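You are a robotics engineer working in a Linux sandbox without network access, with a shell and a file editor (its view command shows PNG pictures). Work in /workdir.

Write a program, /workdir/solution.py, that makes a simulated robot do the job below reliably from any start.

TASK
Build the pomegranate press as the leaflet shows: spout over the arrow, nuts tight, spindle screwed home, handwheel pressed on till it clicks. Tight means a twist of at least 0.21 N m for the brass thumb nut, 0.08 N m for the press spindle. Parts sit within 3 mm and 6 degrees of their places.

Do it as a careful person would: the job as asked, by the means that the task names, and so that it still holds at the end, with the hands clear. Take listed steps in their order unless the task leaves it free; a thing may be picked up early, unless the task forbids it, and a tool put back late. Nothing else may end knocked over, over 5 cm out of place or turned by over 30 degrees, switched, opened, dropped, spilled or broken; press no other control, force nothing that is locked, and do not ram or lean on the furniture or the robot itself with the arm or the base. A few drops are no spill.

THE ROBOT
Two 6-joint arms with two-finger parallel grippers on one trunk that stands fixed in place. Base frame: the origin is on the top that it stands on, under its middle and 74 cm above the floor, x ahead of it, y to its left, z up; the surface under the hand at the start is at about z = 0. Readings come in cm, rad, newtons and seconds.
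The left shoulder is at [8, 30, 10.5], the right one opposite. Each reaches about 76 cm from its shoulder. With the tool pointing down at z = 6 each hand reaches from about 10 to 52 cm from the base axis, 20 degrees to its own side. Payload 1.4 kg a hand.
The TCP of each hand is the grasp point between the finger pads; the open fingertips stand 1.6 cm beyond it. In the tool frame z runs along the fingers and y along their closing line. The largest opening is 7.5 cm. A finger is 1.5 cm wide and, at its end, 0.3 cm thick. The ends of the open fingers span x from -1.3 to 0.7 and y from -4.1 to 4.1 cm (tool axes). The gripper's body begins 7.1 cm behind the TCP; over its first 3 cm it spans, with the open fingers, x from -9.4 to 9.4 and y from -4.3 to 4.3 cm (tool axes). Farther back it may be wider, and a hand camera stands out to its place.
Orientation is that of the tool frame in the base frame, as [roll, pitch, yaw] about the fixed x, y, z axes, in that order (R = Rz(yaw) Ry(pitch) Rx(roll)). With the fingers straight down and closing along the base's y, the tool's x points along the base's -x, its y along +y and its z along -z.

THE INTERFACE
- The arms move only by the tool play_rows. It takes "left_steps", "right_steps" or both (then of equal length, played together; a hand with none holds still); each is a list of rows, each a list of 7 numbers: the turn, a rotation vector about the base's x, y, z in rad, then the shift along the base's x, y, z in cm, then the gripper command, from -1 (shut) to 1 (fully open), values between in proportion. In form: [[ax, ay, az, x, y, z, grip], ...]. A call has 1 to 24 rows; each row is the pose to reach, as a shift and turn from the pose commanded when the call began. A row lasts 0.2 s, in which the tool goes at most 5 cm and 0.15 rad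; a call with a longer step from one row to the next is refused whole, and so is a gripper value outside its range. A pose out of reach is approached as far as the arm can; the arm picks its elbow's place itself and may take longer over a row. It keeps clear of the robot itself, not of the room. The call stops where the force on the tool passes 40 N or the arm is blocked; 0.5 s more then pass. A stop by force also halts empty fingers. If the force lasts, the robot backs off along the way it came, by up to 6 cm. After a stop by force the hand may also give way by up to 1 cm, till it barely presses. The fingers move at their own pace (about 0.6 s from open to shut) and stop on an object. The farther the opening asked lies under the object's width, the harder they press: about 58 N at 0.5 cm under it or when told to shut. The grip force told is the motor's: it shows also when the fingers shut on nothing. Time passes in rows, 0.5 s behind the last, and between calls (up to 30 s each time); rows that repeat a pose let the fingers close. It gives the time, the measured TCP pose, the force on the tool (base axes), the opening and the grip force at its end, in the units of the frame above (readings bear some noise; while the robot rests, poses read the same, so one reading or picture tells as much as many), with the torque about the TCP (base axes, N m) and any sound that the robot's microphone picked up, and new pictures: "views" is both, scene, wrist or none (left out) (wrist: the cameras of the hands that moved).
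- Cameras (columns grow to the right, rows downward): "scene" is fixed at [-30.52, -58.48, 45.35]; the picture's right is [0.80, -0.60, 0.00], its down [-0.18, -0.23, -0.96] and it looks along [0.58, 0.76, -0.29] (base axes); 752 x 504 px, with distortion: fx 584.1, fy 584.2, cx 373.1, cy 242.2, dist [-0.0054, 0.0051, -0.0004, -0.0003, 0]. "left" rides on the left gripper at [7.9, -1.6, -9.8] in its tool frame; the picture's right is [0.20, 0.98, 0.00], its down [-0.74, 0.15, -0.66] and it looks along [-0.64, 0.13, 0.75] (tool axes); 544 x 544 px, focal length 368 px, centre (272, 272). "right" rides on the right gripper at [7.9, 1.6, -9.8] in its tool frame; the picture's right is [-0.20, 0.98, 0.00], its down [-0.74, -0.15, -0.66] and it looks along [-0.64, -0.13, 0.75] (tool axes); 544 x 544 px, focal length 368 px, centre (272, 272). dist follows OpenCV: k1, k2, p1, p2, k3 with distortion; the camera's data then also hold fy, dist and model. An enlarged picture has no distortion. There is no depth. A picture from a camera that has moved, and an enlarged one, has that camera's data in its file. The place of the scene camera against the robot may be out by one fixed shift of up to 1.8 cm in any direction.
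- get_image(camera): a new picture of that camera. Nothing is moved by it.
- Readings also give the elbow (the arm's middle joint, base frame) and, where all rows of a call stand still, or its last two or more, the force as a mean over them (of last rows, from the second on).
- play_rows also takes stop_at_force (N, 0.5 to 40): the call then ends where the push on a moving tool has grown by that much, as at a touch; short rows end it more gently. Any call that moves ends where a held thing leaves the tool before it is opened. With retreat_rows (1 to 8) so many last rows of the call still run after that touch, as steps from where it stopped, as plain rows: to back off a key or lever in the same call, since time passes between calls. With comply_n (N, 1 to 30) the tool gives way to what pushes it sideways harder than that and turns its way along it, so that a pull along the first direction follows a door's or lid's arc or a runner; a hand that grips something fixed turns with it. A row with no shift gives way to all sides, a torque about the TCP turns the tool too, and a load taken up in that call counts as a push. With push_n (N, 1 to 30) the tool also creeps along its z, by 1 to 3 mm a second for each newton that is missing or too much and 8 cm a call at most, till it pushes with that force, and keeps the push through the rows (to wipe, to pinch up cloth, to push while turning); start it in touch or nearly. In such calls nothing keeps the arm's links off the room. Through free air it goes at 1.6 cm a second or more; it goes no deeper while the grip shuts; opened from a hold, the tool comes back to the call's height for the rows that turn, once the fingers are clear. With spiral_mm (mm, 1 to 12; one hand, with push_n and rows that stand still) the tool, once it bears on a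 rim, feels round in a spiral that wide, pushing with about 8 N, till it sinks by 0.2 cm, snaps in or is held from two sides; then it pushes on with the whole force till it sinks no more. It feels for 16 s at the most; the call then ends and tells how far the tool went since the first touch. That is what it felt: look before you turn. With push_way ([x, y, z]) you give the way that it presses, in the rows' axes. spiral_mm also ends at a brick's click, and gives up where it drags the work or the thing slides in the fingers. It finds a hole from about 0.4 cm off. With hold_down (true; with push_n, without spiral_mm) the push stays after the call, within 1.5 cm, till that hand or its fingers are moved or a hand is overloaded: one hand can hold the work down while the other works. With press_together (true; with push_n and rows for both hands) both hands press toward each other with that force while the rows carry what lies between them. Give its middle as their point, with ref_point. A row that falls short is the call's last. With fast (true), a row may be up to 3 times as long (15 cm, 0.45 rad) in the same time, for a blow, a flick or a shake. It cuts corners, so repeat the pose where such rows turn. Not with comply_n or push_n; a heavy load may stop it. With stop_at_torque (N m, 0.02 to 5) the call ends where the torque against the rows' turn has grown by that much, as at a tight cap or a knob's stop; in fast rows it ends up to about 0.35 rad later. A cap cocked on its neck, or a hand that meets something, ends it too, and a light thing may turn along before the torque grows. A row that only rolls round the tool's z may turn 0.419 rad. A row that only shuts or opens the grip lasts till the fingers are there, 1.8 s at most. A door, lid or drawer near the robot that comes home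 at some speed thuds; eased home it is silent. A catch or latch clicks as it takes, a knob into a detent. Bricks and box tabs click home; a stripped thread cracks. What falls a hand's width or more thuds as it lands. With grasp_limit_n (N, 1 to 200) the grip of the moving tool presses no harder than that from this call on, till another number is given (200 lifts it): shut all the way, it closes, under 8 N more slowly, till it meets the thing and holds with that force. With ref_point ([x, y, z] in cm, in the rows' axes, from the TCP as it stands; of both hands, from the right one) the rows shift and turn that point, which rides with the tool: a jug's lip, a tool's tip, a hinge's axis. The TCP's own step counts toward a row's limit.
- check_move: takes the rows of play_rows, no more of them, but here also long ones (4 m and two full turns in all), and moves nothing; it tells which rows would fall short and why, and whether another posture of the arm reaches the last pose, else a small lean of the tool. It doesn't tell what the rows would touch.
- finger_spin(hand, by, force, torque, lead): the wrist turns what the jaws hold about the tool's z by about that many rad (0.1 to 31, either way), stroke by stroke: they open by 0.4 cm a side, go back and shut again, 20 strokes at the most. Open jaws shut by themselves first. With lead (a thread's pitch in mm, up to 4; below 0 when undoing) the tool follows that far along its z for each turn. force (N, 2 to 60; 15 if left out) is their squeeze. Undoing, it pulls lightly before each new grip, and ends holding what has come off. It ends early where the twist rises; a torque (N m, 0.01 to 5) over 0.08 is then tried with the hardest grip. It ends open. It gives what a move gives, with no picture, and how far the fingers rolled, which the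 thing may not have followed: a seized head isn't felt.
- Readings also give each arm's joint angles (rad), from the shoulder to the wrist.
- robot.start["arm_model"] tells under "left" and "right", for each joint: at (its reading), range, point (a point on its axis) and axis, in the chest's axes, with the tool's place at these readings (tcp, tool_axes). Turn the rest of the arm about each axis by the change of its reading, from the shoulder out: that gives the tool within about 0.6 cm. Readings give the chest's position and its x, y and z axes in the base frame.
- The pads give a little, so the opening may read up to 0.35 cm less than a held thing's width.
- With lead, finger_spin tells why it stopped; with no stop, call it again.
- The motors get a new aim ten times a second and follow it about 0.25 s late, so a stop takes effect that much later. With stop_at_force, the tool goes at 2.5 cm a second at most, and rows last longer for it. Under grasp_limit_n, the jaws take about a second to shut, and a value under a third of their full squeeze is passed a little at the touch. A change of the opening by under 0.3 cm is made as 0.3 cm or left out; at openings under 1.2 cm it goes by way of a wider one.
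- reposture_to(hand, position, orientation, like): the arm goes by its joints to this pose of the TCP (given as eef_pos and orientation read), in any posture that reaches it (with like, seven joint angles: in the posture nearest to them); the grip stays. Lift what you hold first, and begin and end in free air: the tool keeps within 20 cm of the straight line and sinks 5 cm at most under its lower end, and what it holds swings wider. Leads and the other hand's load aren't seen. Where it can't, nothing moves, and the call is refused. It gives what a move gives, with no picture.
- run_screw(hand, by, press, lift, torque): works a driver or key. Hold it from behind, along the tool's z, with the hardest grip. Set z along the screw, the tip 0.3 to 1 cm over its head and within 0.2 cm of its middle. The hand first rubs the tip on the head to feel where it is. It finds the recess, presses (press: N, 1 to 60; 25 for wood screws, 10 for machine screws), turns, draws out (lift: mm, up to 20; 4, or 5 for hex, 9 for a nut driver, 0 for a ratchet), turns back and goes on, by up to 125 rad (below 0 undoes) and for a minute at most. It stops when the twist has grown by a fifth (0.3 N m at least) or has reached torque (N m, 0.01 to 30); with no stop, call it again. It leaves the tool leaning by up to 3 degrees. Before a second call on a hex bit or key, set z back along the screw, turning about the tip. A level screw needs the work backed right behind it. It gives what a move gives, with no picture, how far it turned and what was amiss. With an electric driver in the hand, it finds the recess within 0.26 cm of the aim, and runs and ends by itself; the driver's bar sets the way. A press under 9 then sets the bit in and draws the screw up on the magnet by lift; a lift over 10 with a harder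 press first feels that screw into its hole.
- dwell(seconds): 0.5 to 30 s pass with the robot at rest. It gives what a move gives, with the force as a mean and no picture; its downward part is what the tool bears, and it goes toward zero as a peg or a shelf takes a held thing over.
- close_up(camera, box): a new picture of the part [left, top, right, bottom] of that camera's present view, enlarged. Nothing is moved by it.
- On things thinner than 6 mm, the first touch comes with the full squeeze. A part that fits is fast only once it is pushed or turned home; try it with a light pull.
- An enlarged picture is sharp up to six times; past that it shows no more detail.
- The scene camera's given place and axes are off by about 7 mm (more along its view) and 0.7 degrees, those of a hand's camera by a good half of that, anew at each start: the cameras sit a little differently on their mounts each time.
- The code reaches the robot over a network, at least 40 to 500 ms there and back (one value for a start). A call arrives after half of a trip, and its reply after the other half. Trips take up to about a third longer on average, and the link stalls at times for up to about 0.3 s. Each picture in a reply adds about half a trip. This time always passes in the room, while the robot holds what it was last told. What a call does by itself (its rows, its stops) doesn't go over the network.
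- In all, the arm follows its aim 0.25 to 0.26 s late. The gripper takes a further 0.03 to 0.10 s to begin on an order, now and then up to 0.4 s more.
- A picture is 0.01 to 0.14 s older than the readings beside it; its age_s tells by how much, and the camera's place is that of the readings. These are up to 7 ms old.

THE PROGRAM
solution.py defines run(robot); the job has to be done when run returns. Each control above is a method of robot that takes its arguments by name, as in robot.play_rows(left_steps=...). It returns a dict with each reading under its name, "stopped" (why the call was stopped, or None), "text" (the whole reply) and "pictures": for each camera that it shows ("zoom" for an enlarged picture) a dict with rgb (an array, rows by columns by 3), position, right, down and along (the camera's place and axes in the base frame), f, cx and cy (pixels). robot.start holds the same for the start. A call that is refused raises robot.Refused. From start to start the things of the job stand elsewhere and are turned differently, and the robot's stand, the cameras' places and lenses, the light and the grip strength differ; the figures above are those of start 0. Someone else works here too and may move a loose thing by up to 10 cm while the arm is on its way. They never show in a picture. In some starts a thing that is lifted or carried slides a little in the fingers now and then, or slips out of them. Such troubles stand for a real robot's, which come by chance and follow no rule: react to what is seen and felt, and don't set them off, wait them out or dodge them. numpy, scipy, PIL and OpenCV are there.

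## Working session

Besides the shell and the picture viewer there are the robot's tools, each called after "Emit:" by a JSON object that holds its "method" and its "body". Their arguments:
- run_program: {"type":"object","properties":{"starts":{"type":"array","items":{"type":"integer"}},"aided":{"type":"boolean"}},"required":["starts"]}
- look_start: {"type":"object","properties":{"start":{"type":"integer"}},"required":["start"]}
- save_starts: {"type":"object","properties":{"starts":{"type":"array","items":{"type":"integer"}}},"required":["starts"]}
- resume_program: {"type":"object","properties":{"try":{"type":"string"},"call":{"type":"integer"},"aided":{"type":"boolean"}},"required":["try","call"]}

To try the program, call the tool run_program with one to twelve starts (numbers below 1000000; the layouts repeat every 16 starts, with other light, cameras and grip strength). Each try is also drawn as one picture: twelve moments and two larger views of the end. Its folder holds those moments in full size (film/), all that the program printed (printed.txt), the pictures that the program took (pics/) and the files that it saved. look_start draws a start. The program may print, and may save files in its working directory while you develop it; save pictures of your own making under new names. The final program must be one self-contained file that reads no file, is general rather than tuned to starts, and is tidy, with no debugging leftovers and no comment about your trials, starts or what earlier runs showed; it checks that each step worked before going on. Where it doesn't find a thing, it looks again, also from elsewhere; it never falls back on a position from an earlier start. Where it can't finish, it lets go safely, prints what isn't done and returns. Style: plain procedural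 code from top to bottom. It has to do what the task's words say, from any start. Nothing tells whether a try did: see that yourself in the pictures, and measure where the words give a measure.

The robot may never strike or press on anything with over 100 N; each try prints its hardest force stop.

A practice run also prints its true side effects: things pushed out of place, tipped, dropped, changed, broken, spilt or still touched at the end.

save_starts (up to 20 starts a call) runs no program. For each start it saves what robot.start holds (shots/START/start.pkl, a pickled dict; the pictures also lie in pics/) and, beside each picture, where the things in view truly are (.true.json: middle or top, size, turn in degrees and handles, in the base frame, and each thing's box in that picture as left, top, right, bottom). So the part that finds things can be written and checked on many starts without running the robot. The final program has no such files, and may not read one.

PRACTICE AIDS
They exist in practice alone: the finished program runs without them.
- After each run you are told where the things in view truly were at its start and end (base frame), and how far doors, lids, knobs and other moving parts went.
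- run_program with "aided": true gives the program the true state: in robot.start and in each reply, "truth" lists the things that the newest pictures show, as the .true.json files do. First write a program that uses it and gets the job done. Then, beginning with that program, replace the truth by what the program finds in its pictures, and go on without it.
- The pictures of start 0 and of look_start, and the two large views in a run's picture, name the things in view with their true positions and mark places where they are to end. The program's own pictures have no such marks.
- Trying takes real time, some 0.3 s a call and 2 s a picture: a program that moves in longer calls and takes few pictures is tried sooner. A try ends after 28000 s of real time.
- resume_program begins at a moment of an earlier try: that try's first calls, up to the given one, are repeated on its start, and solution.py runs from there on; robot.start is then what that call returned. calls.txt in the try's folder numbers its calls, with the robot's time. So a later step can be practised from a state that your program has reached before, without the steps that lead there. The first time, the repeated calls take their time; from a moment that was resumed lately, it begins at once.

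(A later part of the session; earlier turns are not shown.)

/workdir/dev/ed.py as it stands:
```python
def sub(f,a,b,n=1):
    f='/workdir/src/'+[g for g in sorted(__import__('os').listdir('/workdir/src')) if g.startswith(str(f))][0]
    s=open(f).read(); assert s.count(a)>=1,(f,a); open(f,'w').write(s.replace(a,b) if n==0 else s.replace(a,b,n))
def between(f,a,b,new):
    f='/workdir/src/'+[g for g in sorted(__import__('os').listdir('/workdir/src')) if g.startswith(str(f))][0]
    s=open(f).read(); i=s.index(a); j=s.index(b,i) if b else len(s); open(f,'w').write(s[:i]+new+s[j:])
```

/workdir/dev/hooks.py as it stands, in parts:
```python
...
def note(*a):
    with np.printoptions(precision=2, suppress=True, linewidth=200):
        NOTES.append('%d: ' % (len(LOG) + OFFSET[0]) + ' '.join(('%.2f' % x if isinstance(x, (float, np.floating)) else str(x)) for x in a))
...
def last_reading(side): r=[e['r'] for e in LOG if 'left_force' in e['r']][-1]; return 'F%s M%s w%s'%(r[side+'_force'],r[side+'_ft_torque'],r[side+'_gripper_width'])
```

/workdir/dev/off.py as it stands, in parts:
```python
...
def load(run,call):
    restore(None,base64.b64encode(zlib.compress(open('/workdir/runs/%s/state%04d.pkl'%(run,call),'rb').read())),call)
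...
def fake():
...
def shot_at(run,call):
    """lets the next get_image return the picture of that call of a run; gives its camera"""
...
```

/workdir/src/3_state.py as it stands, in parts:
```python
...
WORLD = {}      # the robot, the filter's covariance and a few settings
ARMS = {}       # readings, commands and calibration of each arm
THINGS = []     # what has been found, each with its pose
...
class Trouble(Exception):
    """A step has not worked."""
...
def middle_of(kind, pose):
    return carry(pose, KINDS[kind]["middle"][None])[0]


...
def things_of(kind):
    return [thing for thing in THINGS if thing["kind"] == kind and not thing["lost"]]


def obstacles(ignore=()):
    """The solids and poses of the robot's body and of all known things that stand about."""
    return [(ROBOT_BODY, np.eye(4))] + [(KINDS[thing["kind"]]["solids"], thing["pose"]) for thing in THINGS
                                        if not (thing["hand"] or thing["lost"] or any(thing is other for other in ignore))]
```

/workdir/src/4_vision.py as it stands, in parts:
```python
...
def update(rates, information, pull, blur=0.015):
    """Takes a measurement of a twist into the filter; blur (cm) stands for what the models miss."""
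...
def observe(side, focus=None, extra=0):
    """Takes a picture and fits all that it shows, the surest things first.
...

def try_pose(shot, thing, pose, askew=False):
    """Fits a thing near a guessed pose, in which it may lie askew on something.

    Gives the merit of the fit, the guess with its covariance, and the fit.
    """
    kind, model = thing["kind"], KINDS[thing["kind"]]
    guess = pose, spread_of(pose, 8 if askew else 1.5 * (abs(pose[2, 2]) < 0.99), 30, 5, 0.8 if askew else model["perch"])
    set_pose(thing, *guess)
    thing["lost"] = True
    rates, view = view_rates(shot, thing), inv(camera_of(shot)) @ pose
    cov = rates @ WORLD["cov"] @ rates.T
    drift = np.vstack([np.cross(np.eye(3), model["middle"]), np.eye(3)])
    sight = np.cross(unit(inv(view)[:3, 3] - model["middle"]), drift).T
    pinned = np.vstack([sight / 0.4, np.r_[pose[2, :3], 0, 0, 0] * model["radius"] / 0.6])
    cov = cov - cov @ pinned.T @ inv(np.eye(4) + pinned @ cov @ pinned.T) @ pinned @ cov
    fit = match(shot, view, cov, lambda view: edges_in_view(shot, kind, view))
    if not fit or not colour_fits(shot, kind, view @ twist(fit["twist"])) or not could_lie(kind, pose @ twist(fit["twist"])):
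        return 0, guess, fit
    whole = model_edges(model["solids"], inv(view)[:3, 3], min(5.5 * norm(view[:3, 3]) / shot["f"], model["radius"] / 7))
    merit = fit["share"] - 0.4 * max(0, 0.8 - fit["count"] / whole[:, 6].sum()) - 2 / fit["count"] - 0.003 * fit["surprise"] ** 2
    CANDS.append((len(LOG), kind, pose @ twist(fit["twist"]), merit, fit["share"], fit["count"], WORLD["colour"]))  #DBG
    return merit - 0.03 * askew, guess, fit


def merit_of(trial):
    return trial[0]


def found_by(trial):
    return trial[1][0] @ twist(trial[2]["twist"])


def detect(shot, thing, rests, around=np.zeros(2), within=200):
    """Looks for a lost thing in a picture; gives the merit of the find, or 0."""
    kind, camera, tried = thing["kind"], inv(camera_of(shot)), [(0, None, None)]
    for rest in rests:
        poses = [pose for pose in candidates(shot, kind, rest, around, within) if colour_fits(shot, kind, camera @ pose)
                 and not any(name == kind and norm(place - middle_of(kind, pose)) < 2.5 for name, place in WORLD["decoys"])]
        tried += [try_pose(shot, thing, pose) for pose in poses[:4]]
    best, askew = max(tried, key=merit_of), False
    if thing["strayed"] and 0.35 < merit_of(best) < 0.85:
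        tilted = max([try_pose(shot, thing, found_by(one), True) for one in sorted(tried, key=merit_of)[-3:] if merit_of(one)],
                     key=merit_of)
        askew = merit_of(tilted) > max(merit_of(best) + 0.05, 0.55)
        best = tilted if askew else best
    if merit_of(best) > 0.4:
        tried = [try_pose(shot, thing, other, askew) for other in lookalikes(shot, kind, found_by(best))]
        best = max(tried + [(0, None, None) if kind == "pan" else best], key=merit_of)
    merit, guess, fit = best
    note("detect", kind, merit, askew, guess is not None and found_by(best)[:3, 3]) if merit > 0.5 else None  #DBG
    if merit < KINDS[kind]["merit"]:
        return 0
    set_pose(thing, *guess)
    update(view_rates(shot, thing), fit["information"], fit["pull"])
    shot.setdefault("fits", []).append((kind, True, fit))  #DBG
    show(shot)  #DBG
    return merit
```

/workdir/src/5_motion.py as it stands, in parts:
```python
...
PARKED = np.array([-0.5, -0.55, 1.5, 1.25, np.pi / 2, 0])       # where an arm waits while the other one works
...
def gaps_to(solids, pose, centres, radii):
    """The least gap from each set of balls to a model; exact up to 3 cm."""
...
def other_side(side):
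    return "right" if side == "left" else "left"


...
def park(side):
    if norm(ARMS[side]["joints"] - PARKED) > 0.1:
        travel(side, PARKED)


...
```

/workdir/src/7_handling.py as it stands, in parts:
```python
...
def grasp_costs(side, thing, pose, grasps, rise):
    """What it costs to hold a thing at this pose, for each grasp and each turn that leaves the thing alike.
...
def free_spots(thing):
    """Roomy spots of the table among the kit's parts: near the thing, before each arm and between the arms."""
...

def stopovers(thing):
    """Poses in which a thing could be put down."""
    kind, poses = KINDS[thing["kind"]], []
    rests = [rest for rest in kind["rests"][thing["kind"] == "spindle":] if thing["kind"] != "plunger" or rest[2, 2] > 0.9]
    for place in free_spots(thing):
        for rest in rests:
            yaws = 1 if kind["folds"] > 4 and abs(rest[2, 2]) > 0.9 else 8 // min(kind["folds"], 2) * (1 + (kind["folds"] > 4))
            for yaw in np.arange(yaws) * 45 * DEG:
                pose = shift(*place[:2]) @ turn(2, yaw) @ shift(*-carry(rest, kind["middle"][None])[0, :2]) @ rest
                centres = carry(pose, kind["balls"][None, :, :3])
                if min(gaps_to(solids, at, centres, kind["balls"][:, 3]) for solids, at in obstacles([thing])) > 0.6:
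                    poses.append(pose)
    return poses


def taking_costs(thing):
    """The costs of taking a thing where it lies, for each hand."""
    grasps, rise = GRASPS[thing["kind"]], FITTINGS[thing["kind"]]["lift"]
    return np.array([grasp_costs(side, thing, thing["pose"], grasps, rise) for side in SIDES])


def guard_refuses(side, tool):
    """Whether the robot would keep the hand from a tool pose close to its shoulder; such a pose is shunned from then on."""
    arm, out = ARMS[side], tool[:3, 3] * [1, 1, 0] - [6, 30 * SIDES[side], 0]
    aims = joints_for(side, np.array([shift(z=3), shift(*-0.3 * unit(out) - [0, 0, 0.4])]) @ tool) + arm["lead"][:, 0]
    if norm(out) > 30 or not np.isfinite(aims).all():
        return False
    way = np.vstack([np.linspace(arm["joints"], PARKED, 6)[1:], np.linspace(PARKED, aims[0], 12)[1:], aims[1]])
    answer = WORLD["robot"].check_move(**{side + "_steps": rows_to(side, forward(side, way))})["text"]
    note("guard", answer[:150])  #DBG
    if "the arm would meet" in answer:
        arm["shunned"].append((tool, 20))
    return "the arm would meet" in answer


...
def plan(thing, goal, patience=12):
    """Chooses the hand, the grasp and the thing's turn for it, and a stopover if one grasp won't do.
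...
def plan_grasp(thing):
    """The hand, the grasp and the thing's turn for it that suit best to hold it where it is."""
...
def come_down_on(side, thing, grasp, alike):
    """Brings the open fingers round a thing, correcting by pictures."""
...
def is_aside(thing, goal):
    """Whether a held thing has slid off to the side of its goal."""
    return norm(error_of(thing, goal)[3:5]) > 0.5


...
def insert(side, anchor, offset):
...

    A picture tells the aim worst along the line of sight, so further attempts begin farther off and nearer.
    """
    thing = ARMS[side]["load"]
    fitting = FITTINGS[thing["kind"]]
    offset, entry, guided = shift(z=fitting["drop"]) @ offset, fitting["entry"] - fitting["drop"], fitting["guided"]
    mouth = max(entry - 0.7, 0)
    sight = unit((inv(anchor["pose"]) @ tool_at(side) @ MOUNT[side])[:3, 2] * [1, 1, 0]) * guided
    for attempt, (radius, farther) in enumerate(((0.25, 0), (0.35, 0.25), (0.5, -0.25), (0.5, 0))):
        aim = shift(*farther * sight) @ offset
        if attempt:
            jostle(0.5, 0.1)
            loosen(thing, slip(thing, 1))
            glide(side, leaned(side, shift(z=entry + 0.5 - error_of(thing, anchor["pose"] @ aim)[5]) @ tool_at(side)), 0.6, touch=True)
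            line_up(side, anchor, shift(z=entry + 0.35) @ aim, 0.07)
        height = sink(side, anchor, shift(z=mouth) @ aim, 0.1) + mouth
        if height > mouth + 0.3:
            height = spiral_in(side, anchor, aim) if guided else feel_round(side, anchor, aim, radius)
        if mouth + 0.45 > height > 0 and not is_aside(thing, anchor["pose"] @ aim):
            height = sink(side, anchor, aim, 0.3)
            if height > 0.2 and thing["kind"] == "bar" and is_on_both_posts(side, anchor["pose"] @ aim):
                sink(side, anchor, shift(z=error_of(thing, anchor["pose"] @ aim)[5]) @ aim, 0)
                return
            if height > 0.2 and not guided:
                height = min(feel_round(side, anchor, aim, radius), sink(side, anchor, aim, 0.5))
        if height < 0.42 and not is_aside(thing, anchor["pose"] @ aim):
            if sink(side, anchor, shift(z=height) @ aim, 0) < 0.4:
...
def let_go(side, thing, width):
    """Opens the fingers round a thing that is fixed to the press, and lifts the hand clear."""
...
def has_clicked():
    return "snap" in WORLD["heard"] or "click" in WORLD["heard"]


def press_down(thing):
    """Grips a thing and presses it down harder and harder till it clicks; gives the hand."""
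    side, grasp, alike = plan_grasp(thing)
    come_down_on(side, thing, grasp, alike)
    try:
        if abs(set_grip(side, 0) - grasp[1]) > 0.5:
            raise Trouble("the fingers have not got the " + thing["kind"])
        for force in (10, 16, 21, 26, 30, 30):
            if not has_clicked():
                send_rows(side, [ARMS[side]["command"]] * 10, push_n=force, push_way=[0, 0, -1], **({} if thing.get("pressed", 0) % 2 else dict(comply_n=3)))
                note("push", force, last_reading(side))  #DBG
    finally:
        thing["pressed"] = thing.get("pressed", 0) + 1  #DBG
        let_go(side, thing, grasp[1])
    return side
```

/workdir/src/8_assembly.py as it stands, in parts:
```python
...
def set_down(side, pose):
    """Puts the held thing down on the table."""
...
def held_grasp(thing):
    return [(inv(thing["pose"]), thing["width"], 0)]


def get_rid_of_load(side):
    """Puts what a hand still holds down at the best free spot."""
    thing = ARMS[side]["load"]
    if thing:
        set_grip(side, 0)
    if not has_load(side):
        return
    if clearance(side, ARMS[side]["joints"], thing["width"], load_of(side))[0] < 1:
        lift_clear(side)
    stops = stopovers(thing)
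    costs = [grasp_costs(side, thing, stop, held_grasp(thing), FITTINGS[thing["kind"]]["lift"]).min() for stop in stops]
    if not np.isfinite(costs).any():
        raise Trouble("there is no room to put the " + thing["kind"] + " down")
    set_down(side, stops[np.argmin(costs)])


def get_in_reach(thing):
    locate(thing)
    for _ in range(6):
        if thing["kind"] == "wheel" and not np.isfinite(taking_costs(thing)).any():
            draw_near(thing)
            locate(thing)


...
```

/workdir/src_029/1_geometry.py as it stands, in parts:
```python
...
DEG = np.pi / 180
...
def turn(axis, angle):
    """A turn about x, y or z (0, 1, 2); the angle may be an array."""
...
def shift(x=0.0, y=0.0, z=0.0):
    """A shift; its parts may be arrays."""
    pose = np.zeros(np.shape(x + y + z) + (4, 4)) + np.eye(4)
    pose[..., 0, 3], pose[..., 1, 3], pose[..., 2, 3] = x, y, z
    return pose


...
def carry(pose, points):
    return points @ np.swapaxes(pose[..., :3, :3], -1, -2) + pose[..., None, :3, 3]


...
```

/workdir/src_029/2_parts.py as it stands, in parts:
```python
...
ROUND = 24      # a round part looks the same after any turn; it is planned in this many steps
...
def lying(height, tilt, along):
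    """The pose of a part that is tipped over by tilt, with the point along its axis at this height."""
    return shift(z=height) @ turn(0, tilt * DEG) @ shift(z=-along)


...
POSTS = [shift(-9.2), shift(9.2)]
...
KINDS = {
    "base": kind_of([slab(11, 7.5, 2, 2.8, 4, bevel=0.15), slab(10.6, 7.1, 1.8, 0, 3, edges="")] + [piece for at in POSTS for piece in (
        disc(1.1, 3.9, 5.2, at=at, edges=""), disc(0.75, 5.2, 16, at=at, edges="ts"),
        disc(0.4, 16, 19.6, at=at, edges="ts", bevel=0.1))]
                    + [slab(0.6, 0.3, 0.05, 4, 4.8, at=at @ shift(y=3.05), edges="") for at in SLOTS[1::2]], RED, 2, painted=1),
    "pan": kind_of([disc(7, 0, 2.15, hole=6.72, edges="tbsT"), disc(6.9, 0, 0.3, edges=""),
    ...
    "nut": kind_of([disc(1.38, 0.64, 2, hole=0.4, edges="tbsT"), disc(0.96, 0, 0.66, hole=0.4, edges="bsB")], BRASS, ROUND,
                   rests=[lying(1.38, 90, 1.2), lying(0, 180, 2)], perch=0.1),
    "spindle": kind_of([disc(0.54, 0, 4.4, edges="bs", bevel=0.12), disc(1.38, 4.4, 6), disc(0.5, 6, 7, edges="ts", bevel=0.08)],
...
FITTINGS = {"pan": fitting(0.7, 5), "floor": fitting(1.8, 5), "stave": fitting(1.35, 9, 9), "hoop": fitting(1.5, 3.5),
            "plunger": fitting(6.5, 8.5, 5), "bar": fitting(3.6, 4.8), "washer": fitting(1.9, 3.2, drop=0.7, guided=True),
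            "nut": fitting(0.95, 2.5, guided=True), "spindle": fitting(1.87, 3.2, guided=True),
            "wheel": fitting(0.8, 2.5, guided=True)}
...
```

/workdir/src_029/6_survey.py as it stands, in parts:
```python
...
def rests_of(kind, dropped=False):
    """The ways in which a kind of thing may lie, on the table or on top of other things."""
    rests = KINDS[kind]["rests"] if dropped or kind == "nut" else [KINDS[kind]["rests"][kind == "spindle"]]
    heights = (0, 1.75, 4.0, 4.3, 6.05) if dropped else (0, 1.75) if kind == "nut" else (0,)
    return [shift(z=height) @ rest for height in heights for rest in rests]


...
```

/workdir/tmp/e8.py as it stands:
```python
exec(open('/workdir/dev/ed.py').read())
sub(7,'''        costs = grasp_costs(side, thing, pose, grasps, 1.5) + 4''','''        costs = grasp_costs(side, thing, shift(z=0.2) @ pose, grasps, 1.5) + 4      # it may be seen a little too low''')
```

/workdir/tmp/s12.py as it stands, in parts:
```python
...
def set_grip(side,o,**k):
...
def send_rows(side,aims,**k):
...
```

View /workdir/tmp/m.png

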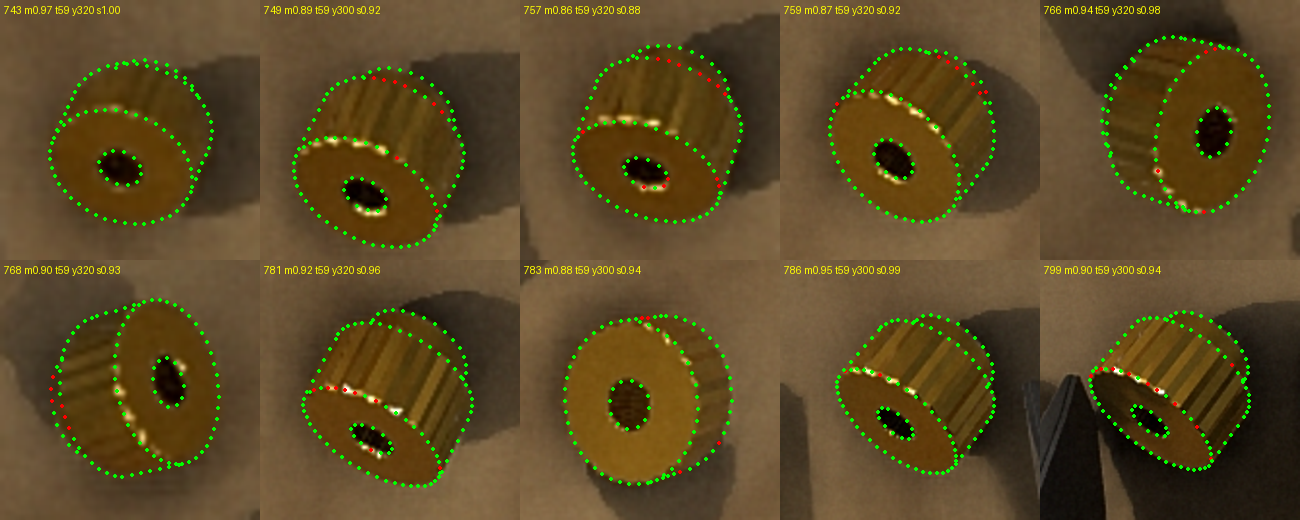

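```bash
cd /workdir; grep -h "guard" runs/030_*/notes.txt | grep meet | sed 's/^[0-9]*: //' | sed 's/[0-9]\+/N/g' | cut -c1-170 | sort | uniq -c | sort -rn | head; for r in 72 99 104 105 110; do echo == $r; grep -n "TROUBLE\|STOP" runs/030_start$r/notes.txt | grep -v torque | cut -c1-190 | head -12; done; grep -n "def add_thing" -A12 src/3_state.py; grep -n "def obstacles" -A10 src/*.py
```

```text
      6 guard left hand would fall short: row N, N, N, N, N, N, N (row N: the arm would meet the other arm; short by N.N cm and N.N rad; another posture o
      5 guard left hand would fall short: row N, N, N, N, N, N (row N: the arm would meet the other arm; short by N.N cm and N.N rad; no clear posture reac
      4 guard left hand would fall short: row N, N, N, N (row N: the arm would meet the other arm; short by N.N cm and N.N rad; no clear posture reaches the 
      3 guard left hand would fall short: row N, N, N, N, N (row N: the arm would meet the other arm; short by N.N cm and N.N rad; no clear posture reaches 
      3 guard left hand would fall short: row N, N, N (row N: the arm would meet the other arm; short by N.N cm and N.N rad; no clear posture reaches the last
      3 guard left hand would fall short: row N, N (row N: the arm would meet the other arm; short by N.N cm and N.N rad; no clear posture reaches the last pos
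      2 guard left hand would fall short: row N, N, N, N, N, N, N, N (row N: the arm would meet the other arm; short by N.N cm and N.N rad; another postu
      2 guard left hand would fall short: row N, N, N, N (row N: the arm would meet the other arm; short by N.N cm and N.N rad; another posture of the arm re
      2 guard left hand would fall short: row N (row N: the arm would meet the other arm; short by N.N cm and N.N rad; no clear posture reaches the last pose from
      1 guard left hand would fall short: row N, N, N, N, N, N, N (row N: the arm would meet the other arm; short by N.N cm and N.N rad; no clear posture 
== 72
1328:1226: STOP play_rows stopped in row 2 (left hand): it sank and bears again, or is held from two sides; the commanded pose is now the measured one
1660:1653: STOP play_rows stopped in row 5 (left hand): the held thing left the tool; the commanded pose is now the measured one
1661:1653: TROUBLE the arm was stopped on its way  
1707:1696: STOP play_rows stopped in row 2 (left hand): it sank and bears again, or is held from two sides; the commanded pose is now the measured one
== 99
499:418: STOP play_rows stopped in row 6 (left hand): the held thing left the tool; the commanded pose is now the measured one
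500:418: TROUBLE the arm was stopped on its way T[43.1, 6.9, 0.9] y-49.0 t0 
513:431: TROUBLE the hoop is not where it was T[37.7, 10.8, 0.9] y-49.0 t0 
575:486: STOP play_rows stopped in row 5 (left hand): the held thing left the tool; the commanded pose is now the measured one
576:486: TROUBLE the arm was stopped on its way T[48.2, 56.6, 4.2] y-122.0 t0 
== 104
676:599: TROUBLE no grasp takes the stave to its place T[25.3, 27.3, 3.8] y-134.0 t0 
1586:1557: TROUBLE the wheel has not clicked  
== 105
740:624: STOP play_rows stopped in row 2 (right hand): it sank and bears again, or is held from two sides; the commanded pose is now the measured one
1076:1031: TROUBLE the nut does not sit in its place T[30.0, -1.2, 18.9] y98.0 t0 
== 110
146:121: TROUBLE the pan does not sit in its place T[28.8, 28.1, 5.1] y-95.0 t0 
1073:1004: TROUBLE the spindle is not where it was  
84:def add_thing(kind, pose, cov):
85-    THINGS.append(dict(kind=kind, first=add_states(np.zeros(6)), placed=False, fixed=False, strayed=False, misses=0,
86-                       seen_from=np.zeros(3)))
87-    set_pose(THINGS[-1], pose, cov)
88-    return THINGS[-1]
89-
90-
91-def tie(thing, pose, rates, hand=None):
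92-    """Gives a thing a pose whose error follows the filter's other unknowns at these rates."""
93-    own, shared = slice(thing["first"], thing["first"] + 6), rates @ WORLD["cov"]
94-    shared[:, own] = shared @ rates.T
95-    WORLD["cov"][own], WORLD["cov"][:, own] = shared, shared.T
96-    thing.update(pose=pose, hand=hand)
src/3_state.py:123:def obstacles(ignore=()):
src/3_state.py-124-    """The solids and poses of the robot's body and of all known things that stand about."""
src/3_state.py-125-    return [(ROBOT_BODY, np.eye(4))] + [(KINDS[thing["kind"]]["solids"], thing["pose"]) for thing in THINGS
src/3_state.py-126-                                        if not (thing["hand"] or thing["lost"] or any(thing is other for other in ignore))]
```

```bash
cd /workdir; grep -oh "the arm would meet [a-z' ]*" runs/0[23]*/notes.txt | sort | uniq -c; cat src/5_motion.py
```

```text
    166 the arm would meet the other arm
    193 the arm would meet the robot's body


# ---------------------------------------------------------------- keeping clear

# Balls that fill the arm: link, centre, radius.
ARM_BALLS = np.array([[0, 0, 0, 5, 4.6], [0, 0, 0, 13, 4.0], [0, 0, 0, 20, 3.6], [1, 0, 2, 0, 5.2], [1, 0, -2, 0, 5.2],
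                      [1, 6, 0, 6, 4.2], [1, 10.5, 0, 6, 3.9], [1, 14.5, 0, 6, 3.9], [1, 18.5, 0, 6, 4.5], [2, 0, 1.5, 0, 4.4],
                      [2, 0, -1.5, 0, 4.4], [2, 0, 0, -4.5, 4.4], [2, 5.2, 0, -7.4, 3.6]])
ROBOT_BODY = [disc(5.5, 0, 80)] + [piece for sign in SIDES.values() for piece in moved_by(
    [disc(5.5, 0, 11), slab(4.2, 10.5, 0.5, 0, 2)], shift(6, 30 * sign))]
# The robot keeps these balls of its hand (tool frame of the left one) out of these round its shoulder.
GUARDED_HAND = np.array([[8.1, -1.7, -11.6, 1.2], [-0.7, 3, -6, 3.2], [-0.7, -3, -6, 3.2], [-0.3, 3, -1.3, 1.6],
                         [-0.3, -3, -1.3, 1.6], [-3, 0, -14.5, 4.3]])
GUARDED_SHOULDER = np.array([[-0.6, 0, 0.3, 6.1], [-1.6, 0, 4.2, 7.0], [-0.6, 0, 8.3, 5.6]])
PARKED = np.array([-0.5, -0.55, 1.5, 1.25, np.pi / 2, 0])       # where an arm waits while the other one works


def arm_balls(side, joints, opening, load=None):
    """Centres and radii of balls that fill the arm, the hand and its load (kind, pose in the hand)."""
    frames, balls = links(side, joints + ARMS[side]["offsets"]), hand_balls(side, round(opening, 1))
    if load:
        lining = KINDS[load[0]]["balls"]
        balls = np.vstack([balls, np.c_[carry(load[1], lining[:, :3]), lining[:, 3]]])
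    centres = [carry(frames[int(ball[0])], ball[None, 1:4]) for ball in ARM_BALLS]
    centres.append(carry(frames[-1] @ twist(ARMS[side]["wobble"]), balls[:, :3]))
    return np.concatenate(centres, -2), np.r_[ARM_BALLS[:, 4], balls[:, 3]]


def load_of(side):
    thing = ARMS[side]["load"]
    return thing and (thing["kind"], thing["pose"])


def gaps_to(solids, pose, centres, radii):
    """The least gap from each set of balls to a model; exact up to 3 cm."""
    gaps = np.full(len(centres), 3.0)
    pieces = [piece for piece in solids if piece["solid"]]
    reach = max([0] + [norm(piece["middle"]) + piece["radius"] for piece in pieces]) + 3 + radii
    rows, balls = np.nonzero(np.square(centres - pose[:3, 3]).sum(-1) < reach ** 2)
    for piece in pieces if len(rows) else ():
        points = carry(inv(pose @ piece["at"]), centres[rows, balls])
        near = (np.abs(points[:, :2]) - piece["half"]).max(1) < 3 + radii[balls]
        np.minimum.at(gaps, rows[near], slab_distance(piece, points[near]) - radii[balls[near]])
    return gaps


def gaps_between(centres, radii, others):
    """The least gap from each set of balls to other balls (x, y, z, radius)."""
    distances = cdist(centres.reshape(-1, 3), others[:, :3]) - others[:, 3]
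    return (distances.min(1).reshape(len(centres), -1) - radii).min(1)


def clearance(side, joints, opening, load=None, ignore=()):
    """The least gap from the arm to the table, the things and the robot, for each row of joint readings."""
    joints = np.reshape(joints, (-1, 6))
    centres, radii = arm_balls(side, joints, opening, load)
    hand, big = slice(len(ARM_BALLS), None), radii > 1.3
    gaps = [(centres[..., 2] - radii).min(1)]
    gaps += [(norm(centres[:, hand] - centres[:, k, None], axis=2) - radii[hand]).min(1) - radii[k] for k in range(3)]
    gaps += [gaps_to([piece], np.eye(4), centres[:, hand], radii[hand]) for piece in WORLD["keep_out"]]
    gaps += [gaps_to(solids, pose, centres[:, 1:], radii[1:]) for solids, pose in obstacles(ignore)]
    frames, parked = links(side, joints), np.c_[arm_balls(other_side(side), PARKED, 7.5)]
    guarded = carry(inv(frames[0]) @ frames[-1], GUARDED_HAND[:, :3] * [1, SIDES[side], 1])
    gaps.append(gaps_between(guarded, GUARDED_HAND[:, 3], GUARDED_SHOULDER) + 0.3)
    gaps.append(gaps_between(centres[:, big], radii[big], parked[parked[:, 3] > 2]) - 4)
    return np.min(gaps, 0).clip(max=3)


def other_side(side):
    return "right" if side == "left" else "left"


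def well_clear(side, joints, terminals, care):
    """Which postures are high and clear enough; less is asked near and straight above the terminals (tool pose, gap).

    care is the share of the usual gap that is asked for.
    """
    tools, gap, height = tool_at(side, joints), 2.0, 13.0
    for tool, its_gap in terminals:
        aside = norm(tools[:, :2, 3] - tool[:2, 3], axis=1)
        gap = np.minimum(gap, min(1.5, its_gap - 0.25) + 0.08 * aside + 0.7 * norm((tools - tool)[:, :3, :3], axis=(1, 2)))
        height = np.minimum(height, tool[2, 3] - 1 + 0.5 * aside)
    return ((tools[:, 2, 3] > height) & (joint_room(inverse(side, forward(side, joints))) > -0.016)
            & (clearance(side, joints, ARMS[side]["opening"], load_of(side)) > np.minimum(gap, care * gap)))


def leg_is_free(side, begin, end, terminals, care):
    rough = arm_balls(side, np.linspace(begin, end, 6), ARMS[side]["opening"], load_of(side))[0]
    path = np.linspace(begin, end, int(norm(np.diff(rough, axis=0), axis=2).max(1).sum() / 1.2) + 3)
    return well_clear(side, path[2::4], terminals, care).all() and well_clear(side, path, terminals, care).all()


def route(side, goal):
    """Joint waypoints from here to the goal, on a random road map; None if there is no way."""
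    ends, random = np.array([ARMS[side]["joints"], goal]), WORLD["random"]
    tools = tool_at(side, ends)
    terminals = list(zip(tools, clearance(side, ends, ARMS[side]["opening"], load_of(side))))
    if leg_is_free(side, *ends, terminals, 1):
        return ends
    moves = [(0, 0, z) for z in (2, 4, 7, 11, 15)] + [(way * np.cos(angle), way * np.sin(angle), z) for way, z in (
        (4, 2), (7, 7), (11, 5)) for angle in np.arange(12) * np.pi / 6]
    exits = joints_for(side, shift(*np.transpose(moves))[:, None] @ tools).reshape(-1, 6)
    for count, care in ((200, 1), (500, 1), (600, 0.85), (600, 0.7), (600, 0.6), (600, 0.5)):
        nodes = ends[0] + random.uniform(-0.3, 1.3, (count, 1)).clip(0, 1) * (ends[1] - ends[0])
        nodes += random.uniform(0.2, 1, (count, 1)) * random.normal([0, -0.25, -0.35, 0, 0, 0], [0.3, 0.25, 0.25, 0.2, 0.25, 0.4], (count, 6))
        nodes[:, 3] = nodes[:, 3].clip(max=JOINT_HIGH[3] - 0.05)
        nodes = np.vstack([nodes, exits])
        nodes = nodes[joint_room(nodes) > 0.03]
        nodes = np.vstack([ends, nodes[well_clear(side, nodes, terminals, care)]])
        cost, checked = norm((nodes[:, None] - nodes) * [1.5, 1.5, 1.2, 0.8, 0.6, 0.4], axis=2) ** 1.15 + 0.25, set()
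        for _ in range(count // 2):
            before, chain = dijkstra(cost, indices=0, return_predecessors=True)[1], [1]
            while chain[0] > 0:
                chain.insert(0, before[chain[0]])
            if chain[0] < 0:
                break
            for a, b in zip(chain, chain[1:]):
                if (a, b) not in checked and not leg_is_free(side, nodes[a], nodes[b], terminals, care):
                    near_a, near_b = cost[a] < 0.5, cost[b] < 0.5
                    near_a[a] = near_b[b] = True
                    cost *= 1 + 0.25 * (np.outer(near_a, near_b) | np.outer(near_b, near_a)) * (cost > 0.5)
                    cost[a, b] = cost[b, a] = 0
                    break
                checked.add((a, b))
            else:
                note("route care", care) if care < 1 else None  #DBG
                return nodes[chain]
    return None


# ---------------------------------------------------------------- moving

def take_readings(reply):
    WORLD["heard"] += str(reply.get("heard", ""))
    for side, arm in ARMS.items():
        joints = inverse(side, read_pose(reply, side))
        arm["joints"] = joints if joint_room(joints) > -0.5 else np.delete(reply[side + "_joint angles"], 2)
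        arm["opening"] = max(reply[side + "_gripper_width"], 0.0)
    return reply


def play(side, path, grip=None, **options):
    """Plays joint readings as rows.  The aim leads each joint by its sag and by the slack that its friction leaves."""
    arm, last, aims = ARMS[side], ARMS[side]["joints"], [ARMS[side]["command"]]
    arm["grip"] = arm["grip"] if grip is None else float(np.clip(grip, 0, 7.5))
    for joints in path:
        arm["way"], last = (arm["way"] + (joints - last) / (0.11 * DEG)).clip(-1, 1), joints
        start, step = aims[-1], untwist(inv(aims[-1]) @ forward(side, joints + arm["lead"][:, 0] + arm["lead"][:, 1] * arm["way"]))
        count = int(max(norm(step[:3]) / 0.148, norm(step[3:]) / 4.8)) + 1
        aims += [start @ twist(step * (k + 1) / count) for k in range(count)]
    for first in range(1, len(aims), 24):
        reply = send_rows(side, aims[first:first + 24], **options)
        if reply["stopped"]:
            break
    return reply


def rows_to(side, aims):
    arm = ARMS[side]
    return [[*untwist(aim @ inv(arm["command"]))[:3].tolist(), *(aim - arm["command"])[:3, 3].tolist(), arm["grip"] / 3.75 - 1]
            for aim in aims]


def send_rows(side, aims, **options):
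    arm = ARMS[side]
    reply = take_readings(WORLD["robot"].play_rows(**{side + "_steps": rows_to(side, aims)}, **options))
    reply["stopped"] = reply["stopped"] or "out of reach" in reply["text"] or "push_n" in options
    arm["command"] = forward(side, arm["joints"]) if reply["stopped"] else aims[-1]
    arm["astray"] = arm["astray"] or bool(reply["stopped"])
    return reply


def set_grip(side, opening, **options):
    """Moves the fingers alone; returns the opening that they end at."""
    ARMS[side]["grip"] = float(np.clip(opening, 0, 7.5))
    send_rows(side, [ARMS[side]["command"]] * 3, **options)
    return ARMS[side]["opening"]


def resync(side):
    """After a stop the commanded pose is unknown; an absolute move on the spot, if there is room, makes it known again."""
    arm = ARMS[side]
    aim = forward(side, arm["joints"] + arm["lead"][:, 0])
    with contextlib.suppress(WORLD["robot"].Refused):
        take_readings(WORLD["robot"].reposture_to(
            hand=side, position=aim[:3, 3].tolist(), orientation=Rotation.from_matrix(aim[:3, :3]).as_euler("xyz").tolist(),
            like=np.insert(arm["joints"], 2, 0).tolist()))
        arm.update(command=aim, astray=False)


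def paced(side, path, pace):
    """Rows along a fine joint path, at most pace cm apart, easing in and out."""
    steps = untwist(inv(forward(side, path[:-1])) @ forward(side, path[1:]))
    effort = np.max([norm(steps[:, :3], axis=1) / 0.135, norm(steps[:, 3:], axis=1) / pace,
                     np.abs(np.diff(path, axis=0)).max(1) / 0.17], 0)
    effort = np.r_[0, np.cumsum(effort + 1e-9)]
    count = int(effort[-1]) + 1 + min(3, int(effort[-1] * 1.5))
    speed = np.minimum(np.minimum(np.arange(count) + 1, (np.arange(count)[::-1] + 0.6) * 0.8), 2.0)
    marks = np.cumsum(speed) / speed.sum() * effort[-1]
    return np.transpose([np.interp(marks, effort, joint) for joint in path.T])


def learn_lead(side, start, goal):
    """Learns each joint's sag and slack from where a move through free air has ended."""
    arm, rates = ARMS[side], np.c_[np.ones(6), ARMS[side]["way"]]
    arm["lead_cov"] += np.diag([0.35 * DEG, 0.08 * DEG]) ** 2 * (min(norm(goal - start), 1) + 0.01)
    shared = np.einsum("jab,jb->ja", arm["lead_cov"], rates)
    gain = shared / ((shared * rates).sum(1, keepdims=True) + (0.12 * DEG) ** 2)
    arm["lead"] = (arm["lead"] + gain * (goal - arm["joints"]).clip(-DEG, DEG)[:, None]).clip([-3 * DEG, 0], [3 * DEG, DEG])
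    arm["lead_cov"] -= gain[:, :, None] * shared[:, None]


def straight(side, tool):
    """The joint readings along the straight way to a pose."""
    start = tool_at(side)
    step = untwist(inv(start) @ tool)
    path = joints_for(side, start @ np.array([twist(step * part) for part in np.linspace(0, 1, 13)]))
    path[0] = ARMS[side]["joints"]
    if joint_room(path[1:]).min() < -0.03:
        raise Trouble("a straight move is out of reach")
    return path


def glide(side, tool, pace=1.2, touch=False, grip=None):
    """Moves the tool straight to a pose; touch says that it may meet something."""
    path = straight(side, tool)
    if play(side, paced(side, path, pace), grip)["stopped"] and not touch:
        raise Trouble("the arm was stopped on its way")
    if not touch:
        learn_lead(side, path[0], path[-1])


def settle(side, tool, within, pace=1.2, point=(0, 0, 0)):
    """Moves to a pose in free air and corrects till the point (tool frame) is that near."""
    for _ in range(4):
        miss = tool_at(side) - tool
        note("  settle", (miss @ [*point, 1])[:3], norm(miss[:3, :3]) / DEG / 1.41, *ARMS[side]["lead"].T / DEG)  #DBG
        if norm((miss @ [*point, 1])[:3] * [1, 1, 0.6]) < within and norm(miss[:3, :3]) < 1.2 * DEG:
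            break
        glide(side, tool, pace)


def travel(side, goal, grip=None):
    """Goes to these joint readings by a free way; the fingers narrow at its start or widen at its end."""
    arm = ARMS[side]
    if goal is not PARKED:
        park(other_side(side))
    if arm["astray"]:
        resync(side)
    if grip is not None and grip < arm["grip"] - 0.3:
        set_grip(side, grip)
    waypoints = route(side, goal)
    if waypoints is None:
        raise Trouble("the arm finds no free way")
    rows = np.vstack([paced(side, np.linspace(a, b, 15), 4.0) for a, b in zip(waypoints, waypoints[1:])])
    if play(side, rows)["stopped"]:
        raise Trouble("the arm was stopped on its way")
    if arm["astray"]:
        resync(side)
    else:
        learn_lead(side, waypoints[0], goal)
    if grip is not None and abs(grip - arm["grip"]) > 0.3:
        set_grip(side, grip)


def park(side):
    if norm(ARMS[side]["joints"] - PARKED) > 0.1:
        travel(side, PARKED)


def pointing(x, y, z, yaw=0.0, pitch=0.0):
    """A tool pose: fingers down, turned by yaw, their tips leaning away from the camera by pitch."""
    return shift(x, y, z) @ turn(2, yaw * DEG) @ turn(1, -pitch * DEG) @ DOWN


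def views_of(side, place, distance, slant, avoid):
    """Costs and postures of the best views that show a place above the fingers, from about this far and slant,
    and not from the direction avoid."""
    tilt, around, roll = WORLD["random"].uniform(0, [60 * DEG, 2 * np.pi, 2 * np.pi], (20000, 3)).T
    aside, lower, farther = WORLD["random"].normal(0, 1.2, (3, 20000))
    sights = shift(*place) @ turn(2, around) @ turn(1, tilt) @ shift(z=distance * np.exp(0.16 * farther))
    joints = joints_for(side, sights @ DOWN @ turn(2, roll) @ turn(0, 0.06 * lower - 0.35) @ turn(1, 0.12 * aside) @ inv(MOUNT[side]))
    cost = (aside ** 2 + lower ** 2 + farther ** 2 + np.square((tilt / DEG - slant) / 15)
            + 8 * np.exp(-np.square(norm(sights[:, :3, 2] - avoid, axis=1) / 0.35))
            + 0.6 * norm(joints - ARMS[side]["joints"], axis=1) + 1.5 * (norm(ARMS[side]["joints"] - PARKED) < 0.1))
    best = np.flatnonzero((joint_room(joints) > 0.05) & (cost < 18))
    best = best[tool_at(side, joints[best])[:, 2, 3] > 7]
    best = best[np.argsort(cost[best])[:700]]
    best = best[clearance(side, joints[best], 7.5, load_of(side)) > 2] if len(best) else best
    return [(cost[index], side, joints[index]) for index in best[:4]]


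def look_at(place, distance, slant=0.0, avoid=np.zeros(3)):
    """Brings a hand's camera to where it sees a place well; gives that hand, or None if there is no such view."""
    for _, side, joints in sorted((view for side in SIDES for view in views_of(side, place, distance, slant, avoid)),
                                  key=lambda view: view[0]):
        if route(side, joints) is not None:
            travel(side, joints, None if ARMS[side]["load"] else 7.5)
            return side
    return None
```

```bash
cd /workdir; cp -r src src_030; cat > tmp/e1.py <<'EOF'
exec(open('/workdir/dev/ed.py').read())
sub(2,'rests=[lying(1.38, 90, 1.2), lying(0, 180, 2)], perch=0.1)','rests=[lying(1.38, 90, 1.2), lying(0, 180, 2), lying(1.44, 58, 1.2)], perch=0.1)')
sub(3,'''strayed=False, misses=0,
                       seen_from''','''strayed=False, misses=0,
                       presses=0, seen_from''')
sub(4,'''def try_pose(shot''','''def ways_to_lie(kind, rests, place):
    """Poses of a part with its middle over a place, for these rests and in steps of 45 degrees as far as they differ."""
    model, poses = KINDS[kind], []
    for rest in rests:
        count = 8 if abs(rest[2, 2]) < 0.99 and model["folds"] > 4 else 1 if model["folds"] > 4 else 8 // model["folds"]
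        poses += list(shift(*place) @ turn(2, np.arange(count) * 45 * DEG) @ shift(*-middle_of(kind, rest)[:2]) @ rest)
    return poses


def try_pose(shot''')
sub(4,'''    best, askew = max(tried, key=merit_of), False
''','''    best, askew = max(tried, key=merit_of), False
    if kind == "nut" and 0.35 < merit_of(best) < 0.9:       # its outline is much the same however it lies
        balls, pose = KINDS[kind]["balls"], found_by(best)
        place = *middle_of(kind, pose)[:2], (carry(pose, balls[:, :3])[:, 2] - balls[:, 3]).min().clip(0)
        tried += [try_pose(shot, thing, other) for other in ways_to_lie(kind, KINDS[kind]["rests"], place)]
        best = max(tried, key=merit_of)
''')
between(7,'def stopovers(thing):','def taking_costs','''def stopovers(thing):
    """Poses in which a thing could be put down."""
    kind, balls = thing["kind"], KINDS[thing["kind"]]["balls"]
    rests = KINDS[kind]["rests"][kind == "spindle":1 if kind == "plunger" else 3]
    poses = [pose for place in free_spots(thing) for pose in ways_to_lie(kind, rests, (*place[:2], 0))]
    return [pose for pose in poses
            if min(gaps_to(solids, at, carry(pose, balls[None, :, :3]), balls[:, 3]) for solids, at in obstacles([thing])) > 0.6]


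''')
sub(7,'''    way = np.vstack([np.linspace(arm["joints"], PARKED''','''    park(other_side(side))
    way = np.vstack([np.linspace(arm["joints"], PARKED''')
sub(7,'''    if "the arm would meet" in answer:
        arm["shunned"].append((tool, 20))
    return "the arm would meet" in answer''','''    if "the robot's body" in answer:
        arm["shunned"].append((tool, 20))
    return "the robot's body" in answer''')
sub(7,'((0.25, 0), (0.35, 0.25), (0.5, -0.25), (0.5, 0))','((0.25, 0), (0.35, 0.17), (0.5, -0.17), (0.5, 0))')
sub(7,'''        if mouth + 0.45 > height > 0 and not is_aside''','''            if thing["kind"] == "washer" and is_aside(thing, anchor["pose"] @ aim):
                break       # it may have tipped between the pads, which a picture of a ring does not tell
        if mouth + 0.45 > height > 0 and not is_aside''')
between(7,'def press_down(thing):',None,'''def press_down(thing):
    """Grips a thing and presses it down harder and harder till it clicks; gives the hand.

    The hand gives way sideways at first, and stays stiff if it has to come again.
    """
    side, grasp, alike = plan_grasp(thing)
    come_down_on(side, thing, grasp, alike)
    thing["presses"] += 1
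    giving = dict(comply_n=3) if thing["presses"] % 2 else {}
    try:
        if abs(set_grip(side, 0) - grasp[1]) > 0.5:
            raise Trouble("the fingers have not got the " + thing["kind"])
        for force in (10, 16, 21, 26, 30, 30):
            if not has_clicked():
                send_rows(side, [ARMS[side]["command"]] * 10, push_n=force, push_way=[0, 0, -1], **giving)
                note("push", force, last_reading(side))  #DBG
    finally:
        let_go(side, thing, grasp[1])
    return side
''')
between(8,'    stops = stopovers(thing)\n','def get_in_reach','''    for drop in (0, 0.5, 1.2):      # if it has turned in the hand, the fingers may reach lower than it does
        stops = [shift(z=drop) @ stop for stop in stopovers(thing)]
        costs = [grasp_costs(side, thing, stop, held_grasp(thing), FITTINGS[thing["kind"]]["lift"]).min() for stop in stops]
        if np.isfinite(costs).any():
            set_down(side, stops[np.argmin(costs)])
            thing["lost"] = True
            return
    raise Trouble("there is no room to put the " + thing["kind"] + " down")


''')
EOF
python tmp/e1.py; cat dev/ed.py; grep -n "def middle_of" -A3 src/*.py; diff <(cat src_030/7*) <(cat src/7*) | head -60
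```

```text
def sub(f,a,b,n=1):
    f='/workdir/src/'+[g for g in sorted(__import__('os').listdir('/workdir/src')) if g.startswith(str(f))][0]
    s=open(f).read(); assert s.count(a)>=1,(f,a); open(f,'w').write(s.replace(a,b) if n==0 else s.replace(a,b,n))
def between(f,a,b,new):
    f='/workdir/src/'+[g for g in sorted(__import__('os').listdir('/workdir/src')) if g.startswith(str(f))][0]
    s=open(f).read(); i=s.index(a); j=s.index(b,i) if b else len(s); open(f,'w').write(s[:i]+new+s[j:])
src/3_state.py:59:def middle_of(kind, pose):
src/3_state.py-60-    return carry(pose, KINDS[kind]["middle"][None])[0]
src/3_state.py-61-
src/3_state.py-62-
69,79c69,73
<     kind, poses = KINDS[thing["kind"]], []
<     rests = [rest for rest in kind["rests"][thing["kind"] == "spindle":] if thing["kind"] != "plunger" or rest[2, 2] > 0.9]
<     for place in free_spots(thing):
<         for rest in rests:
<             yaws = 1 if kind["folds"] > 4 and abs(rest[2, 2]) > 0.9 else 8 // min(kind["folds"], 2) * (1 + (kind["folds"] > 4))
<             for yaw in np.arange(yaws) * 45 * DEG:
<                 pose = shift(*place[:2]) @ turn(2, yaw) @ shift(*-carry(rest, kind["middle"][None])[0, :2]) @ rest
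<                 centres = carry(pose, kind["balls"][None, :, :3])
<                 if min(gaps_to(solids, at, centres, kind["balls"][:, 3]) for solids, at in obstacles([thing])) > 0.6:
<                     poses.append(pose)
<     return poses
---
>     kind, balls = thing["kind"], KINDS[thing["kind"]]["balls"]
>     rests = KINDS[kind]["rests"][kind == "spindle":1 if kind == "plunger" else 3]
>     poses = [pose for place in free_spots(thing) for pose in ways_to_lie(kind, rests, (*place[:2], 0))]
>     return [pose for pose in poses
>             if min(gaps_to(solids, at, carry(pose, balls[None, :, :3]), balls[:, 3]) for solids, at in obstacles([thing])) > 0.6]
93a88
>     park(other_side(side))
97c92
<     if "the arm would meet" in answer:
---
>     if "the robot's body" in answer:
99c94
<     return "the arm would meet" in answer
---
>     return "the robot's body" in answer
411c406
<     for attempt, (radius, farther) in enumerate(((0.25, 0), (0.35, 0.25), (0.5, -0.25), (0.5, 0))):
---
>     for attempt, (radius, farther) in enumerate(((0.25, 0), (0.35, 0.17), (0.5, -0.17), (0.5, 0))):
420a416,417
>             if thing["kind"] == "washer" and is_aside(thing, anchor["pose"] @ aim):
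>                 break       # it may have tipped between the pads, which a picture of a ring does not tell
589c586,589
<     """Grips a thing and presses it down harder and harder till it clicks; gives the hand."""
---
>     """Grips a thing and presses it down harder and harder till it clicks; gives the hand.
> 
>     The hand gives way sideways at first, and stays stiff if it has to come again.
>     """
591a592,593
>     thing["presses"] += 1
>     giving = dict(comply_n=3) if thing["presses"] % 2 else {}
597c599
<                 send_rows(side, [ARMS[side]["command"]] * 10, push_n=force, push_way=[0, 0, -1], **({} if thing.get("pressed", 0) % 2 else dict(comply_n=3)))
---
>                 send_rows(side, [ARMS[side]["command"]] * 10, push_n=force, push_way=[0, 0, -1], **giving)
600d601
<         thing["pressed"] = thing.get("pressed", 0) + 1  #DBG
```

```bash
cd /workdir; cat > tmp/e2.py <<'EOF'
exec(open('/workdir/dev/ed.py').read())
sub(4,'''count = 8 if abs(rest[2, 2]) < 0.99 and model["folds"] > 4 else 1 if model["folds"] > 4 else 8 // model["folds"]''','''count = 8 if model["folds"] == ROUND and abs(rest[2, 2]) < 0.99 else max(8 // model["folds"], 1)''')
EOF
python tmp/e2.py; cat > tmp/n4.py <<'EOF'
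exec(open('/workdir/dev/off.py').read())
run='030_start103'
for st,calls,near in ((733,(743,749),(57.3,-6.6)),(751,(757,759,766,768),(57.3,-6.6)),(774,(781,783,786,799),(57.3,-6.6))):
  for c in calls:
    load(run,st); nut=[t for t in THINGS if t['kind']=='nut' and not t['placed']][0]; nut.update(hand=None,lost=True,strayed=True); ARMS['left']['load']=None
    k=shot_at(run,c); shot=observe(k); t0=time.time(); WORLD['decoys']=[]
    m=detect(shot,nut,rests_of('nut',True),np.array([55,-4.]),12)
    print(c,'%.2f'%m,nut['pose'][:3,3],nut['pose'][:3,2],'%.1fs'%(time.time()-t0))
print(taking_costs(nut).min((1,2)))
base=things_of('base')[0]
F=fake(); print(plan(nut,base['pose']@POSTS[0]@shift(z=18.7))[::3])
EOF
OMP_NUM_THREADS=1 python tmp/n4.py 2>&1 | tail -18 | cut -c1-200
```

```text
743 0.97 [57.95 -5.91  0.74] [-0.62 -0.58  0.53] 4.1s
749 0.89 [57.73 -6.29  0.7 ] [-0.62 -0.57  0.54] 7.5s
757 0.88 [58.13 -5.95  0.77] [-0.62 -0.57  0.53] 6.3s
759 0.89 [58.09 -5.92  0.63] [-0.62 -0.58  0.54] 12.1s
766 0.95 [58.06 -6.24  0.74] [-0.62 -0.57  0.54] 7.9s
768 0.91 [58.01 -5.97  0.71] [-0.63 -0.56  0.54] 6.5s
781 0.94 [57.99 -6.    0.68] [-0.6  -0.59  0.54] 12.2s
783 0.89 [58.12 -5.96  0.6 ] [-0.62 -0.58  0.52] 11.5s
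786 0.95 [58.18 -5.99  0.71] [-0.62 -0.58  0.54] 22.0s
799 0.92 [58.08 -5.9   0.79] [-0.61 -0.58  0.55] 27.6s
[inf inf]
Traceback (most recent call last):
  File "/workdir/tmp/n4.py", line 11, in <module>
    F=fake(); print(plan(nut,base['pose']@POSTS[0]@shift(z=18.7))[::3])
                    ~~~~^^^^^^^^^^^^^^^^^^^^^^^^^^^^^^^^^^^^^^^^^
  File "all", line 1497, in plan
Trouble: the hand cannot get at the nut
```

```bash
cd /workdir; cat tmp/s12.py; cat dev/mk.py; cat dev/full.py
```

```text
exec(open('/workdir/dev/off.py').read())
def state(run): return int(sorted(glob.glob(f'/workdir/runs/{run}/state*.pkl'))[0][-8:-4])
run=sys.argv[1]; load(run,state(run)); F=fake(); NOTES[:]=[]; dump=lambda *a:0; last_reading=lambda s:""
base=things_of('base')[0]
if len(sys.argv)>2: things_of('leaflet')[0]['pose']=base['pose']@shift(float(sys.argv[2]),22.6)
real_set=set_grip
def set_grip(side,o,**k):
    if o==0 and sys._getframe(1).f_code.co_name in('stroke','press_down'): F.stop=2.6
    if o>0: F.stop=0
    return real_set(side,o,**k)
real_stroke=stroke; N=[0]
def stroke(*a):
    real_stroke(*a); N[0]+=1; a[1]['pose']=a[1]['pose']@shift(z=-0.15); return 0.1,True
real_send=send_rows
def send_rows(side,aims,**k):
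    if k.get('push_n',0)>15: WORLD['heard']+='snap'
    return real_send(side,aims,**k)
def inspect(thing,*a): thing['lost']=False; return True
def confirm(thing): return True
def check_press():
    n=len(list(close_looks(base,20,(25,10,35)))); note("plan press views",n)
real_route=route
def route(side,goal):
    r=real_route(side,goal)
    if r is None:
        ends=np.array([ARMS[side]['joints'],goal]); note('TROUBLE route',ends,tool_at(side,ends)[:,:3,3],clearance(side,ends,ARMS[side]['opening'],load_of(side)),joint_room(ends))
        pickle.dump(dict(THINGS=THINGS,ARMS=ARMS,WORLD={k:v for k,v in WORLD.items() if k!='robot'},goal=goal,side=side),open('/workdir/tmp/route.pkl','wb'))
    return r
t0=time.time(); TRIES=3
try: assemble(base); clear_hands()
except Exception: print(traceback.format_exc()[-900:])
print('\n'.join(n[:400] for n in NOTES if any(k in n for k in('plan','turning','TROUBLE','draw','care')))); print(time.time()-t0, F.n)
"""mk.py dev|final|EXPERIMENT [run call]...: concatenates src/*.py (+dev hooks, +saved states) into solution.py"""
import sys,glob,base64,zlib
text=''.join(open(f).read() for f in sorted(glob.glob('/workdir/src/[0-9]*.py')))
if sys.argv[1]=='final':
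    text=''.join(l for l in text.splitlines(True) if '#DBG' not in l)
else:
    text+='\n'+open('/workdir/dev/hooks.py').read()+'\n'
    text+='RESUME=%r\n'%[(base64.b64encode(zlib.compress(open('/workdir/runs/%s/state%04d.pkl'%(r,int(c)),'rb').read())).decode(),int(c)) for r,c in zip(sys.argv[2::2],sys.argv[3::2])]
    if sys.argv[1]!='dev': text+=open(sys.argv[1]).read()
    text+='\nrun = hooked(run)\n'
open('/workdir/solution.py','w').write(text); compile(text,'solution.py','exec'); print(len(text.splitlines()),'lines')

real_run = run
def run(robot):
    if RESUME:
        resume(robot); globals().update(begin=lambda robot: None, survey=lambda: things_of('base')[0])
    try: real_run(robot)
    finally:
        print('troubles', [n.split(' T[')[0].replace(' TROUBLE', '')[:60] for n in NOTES if 'TROUBLE' in n][:8]); dump('end')
```

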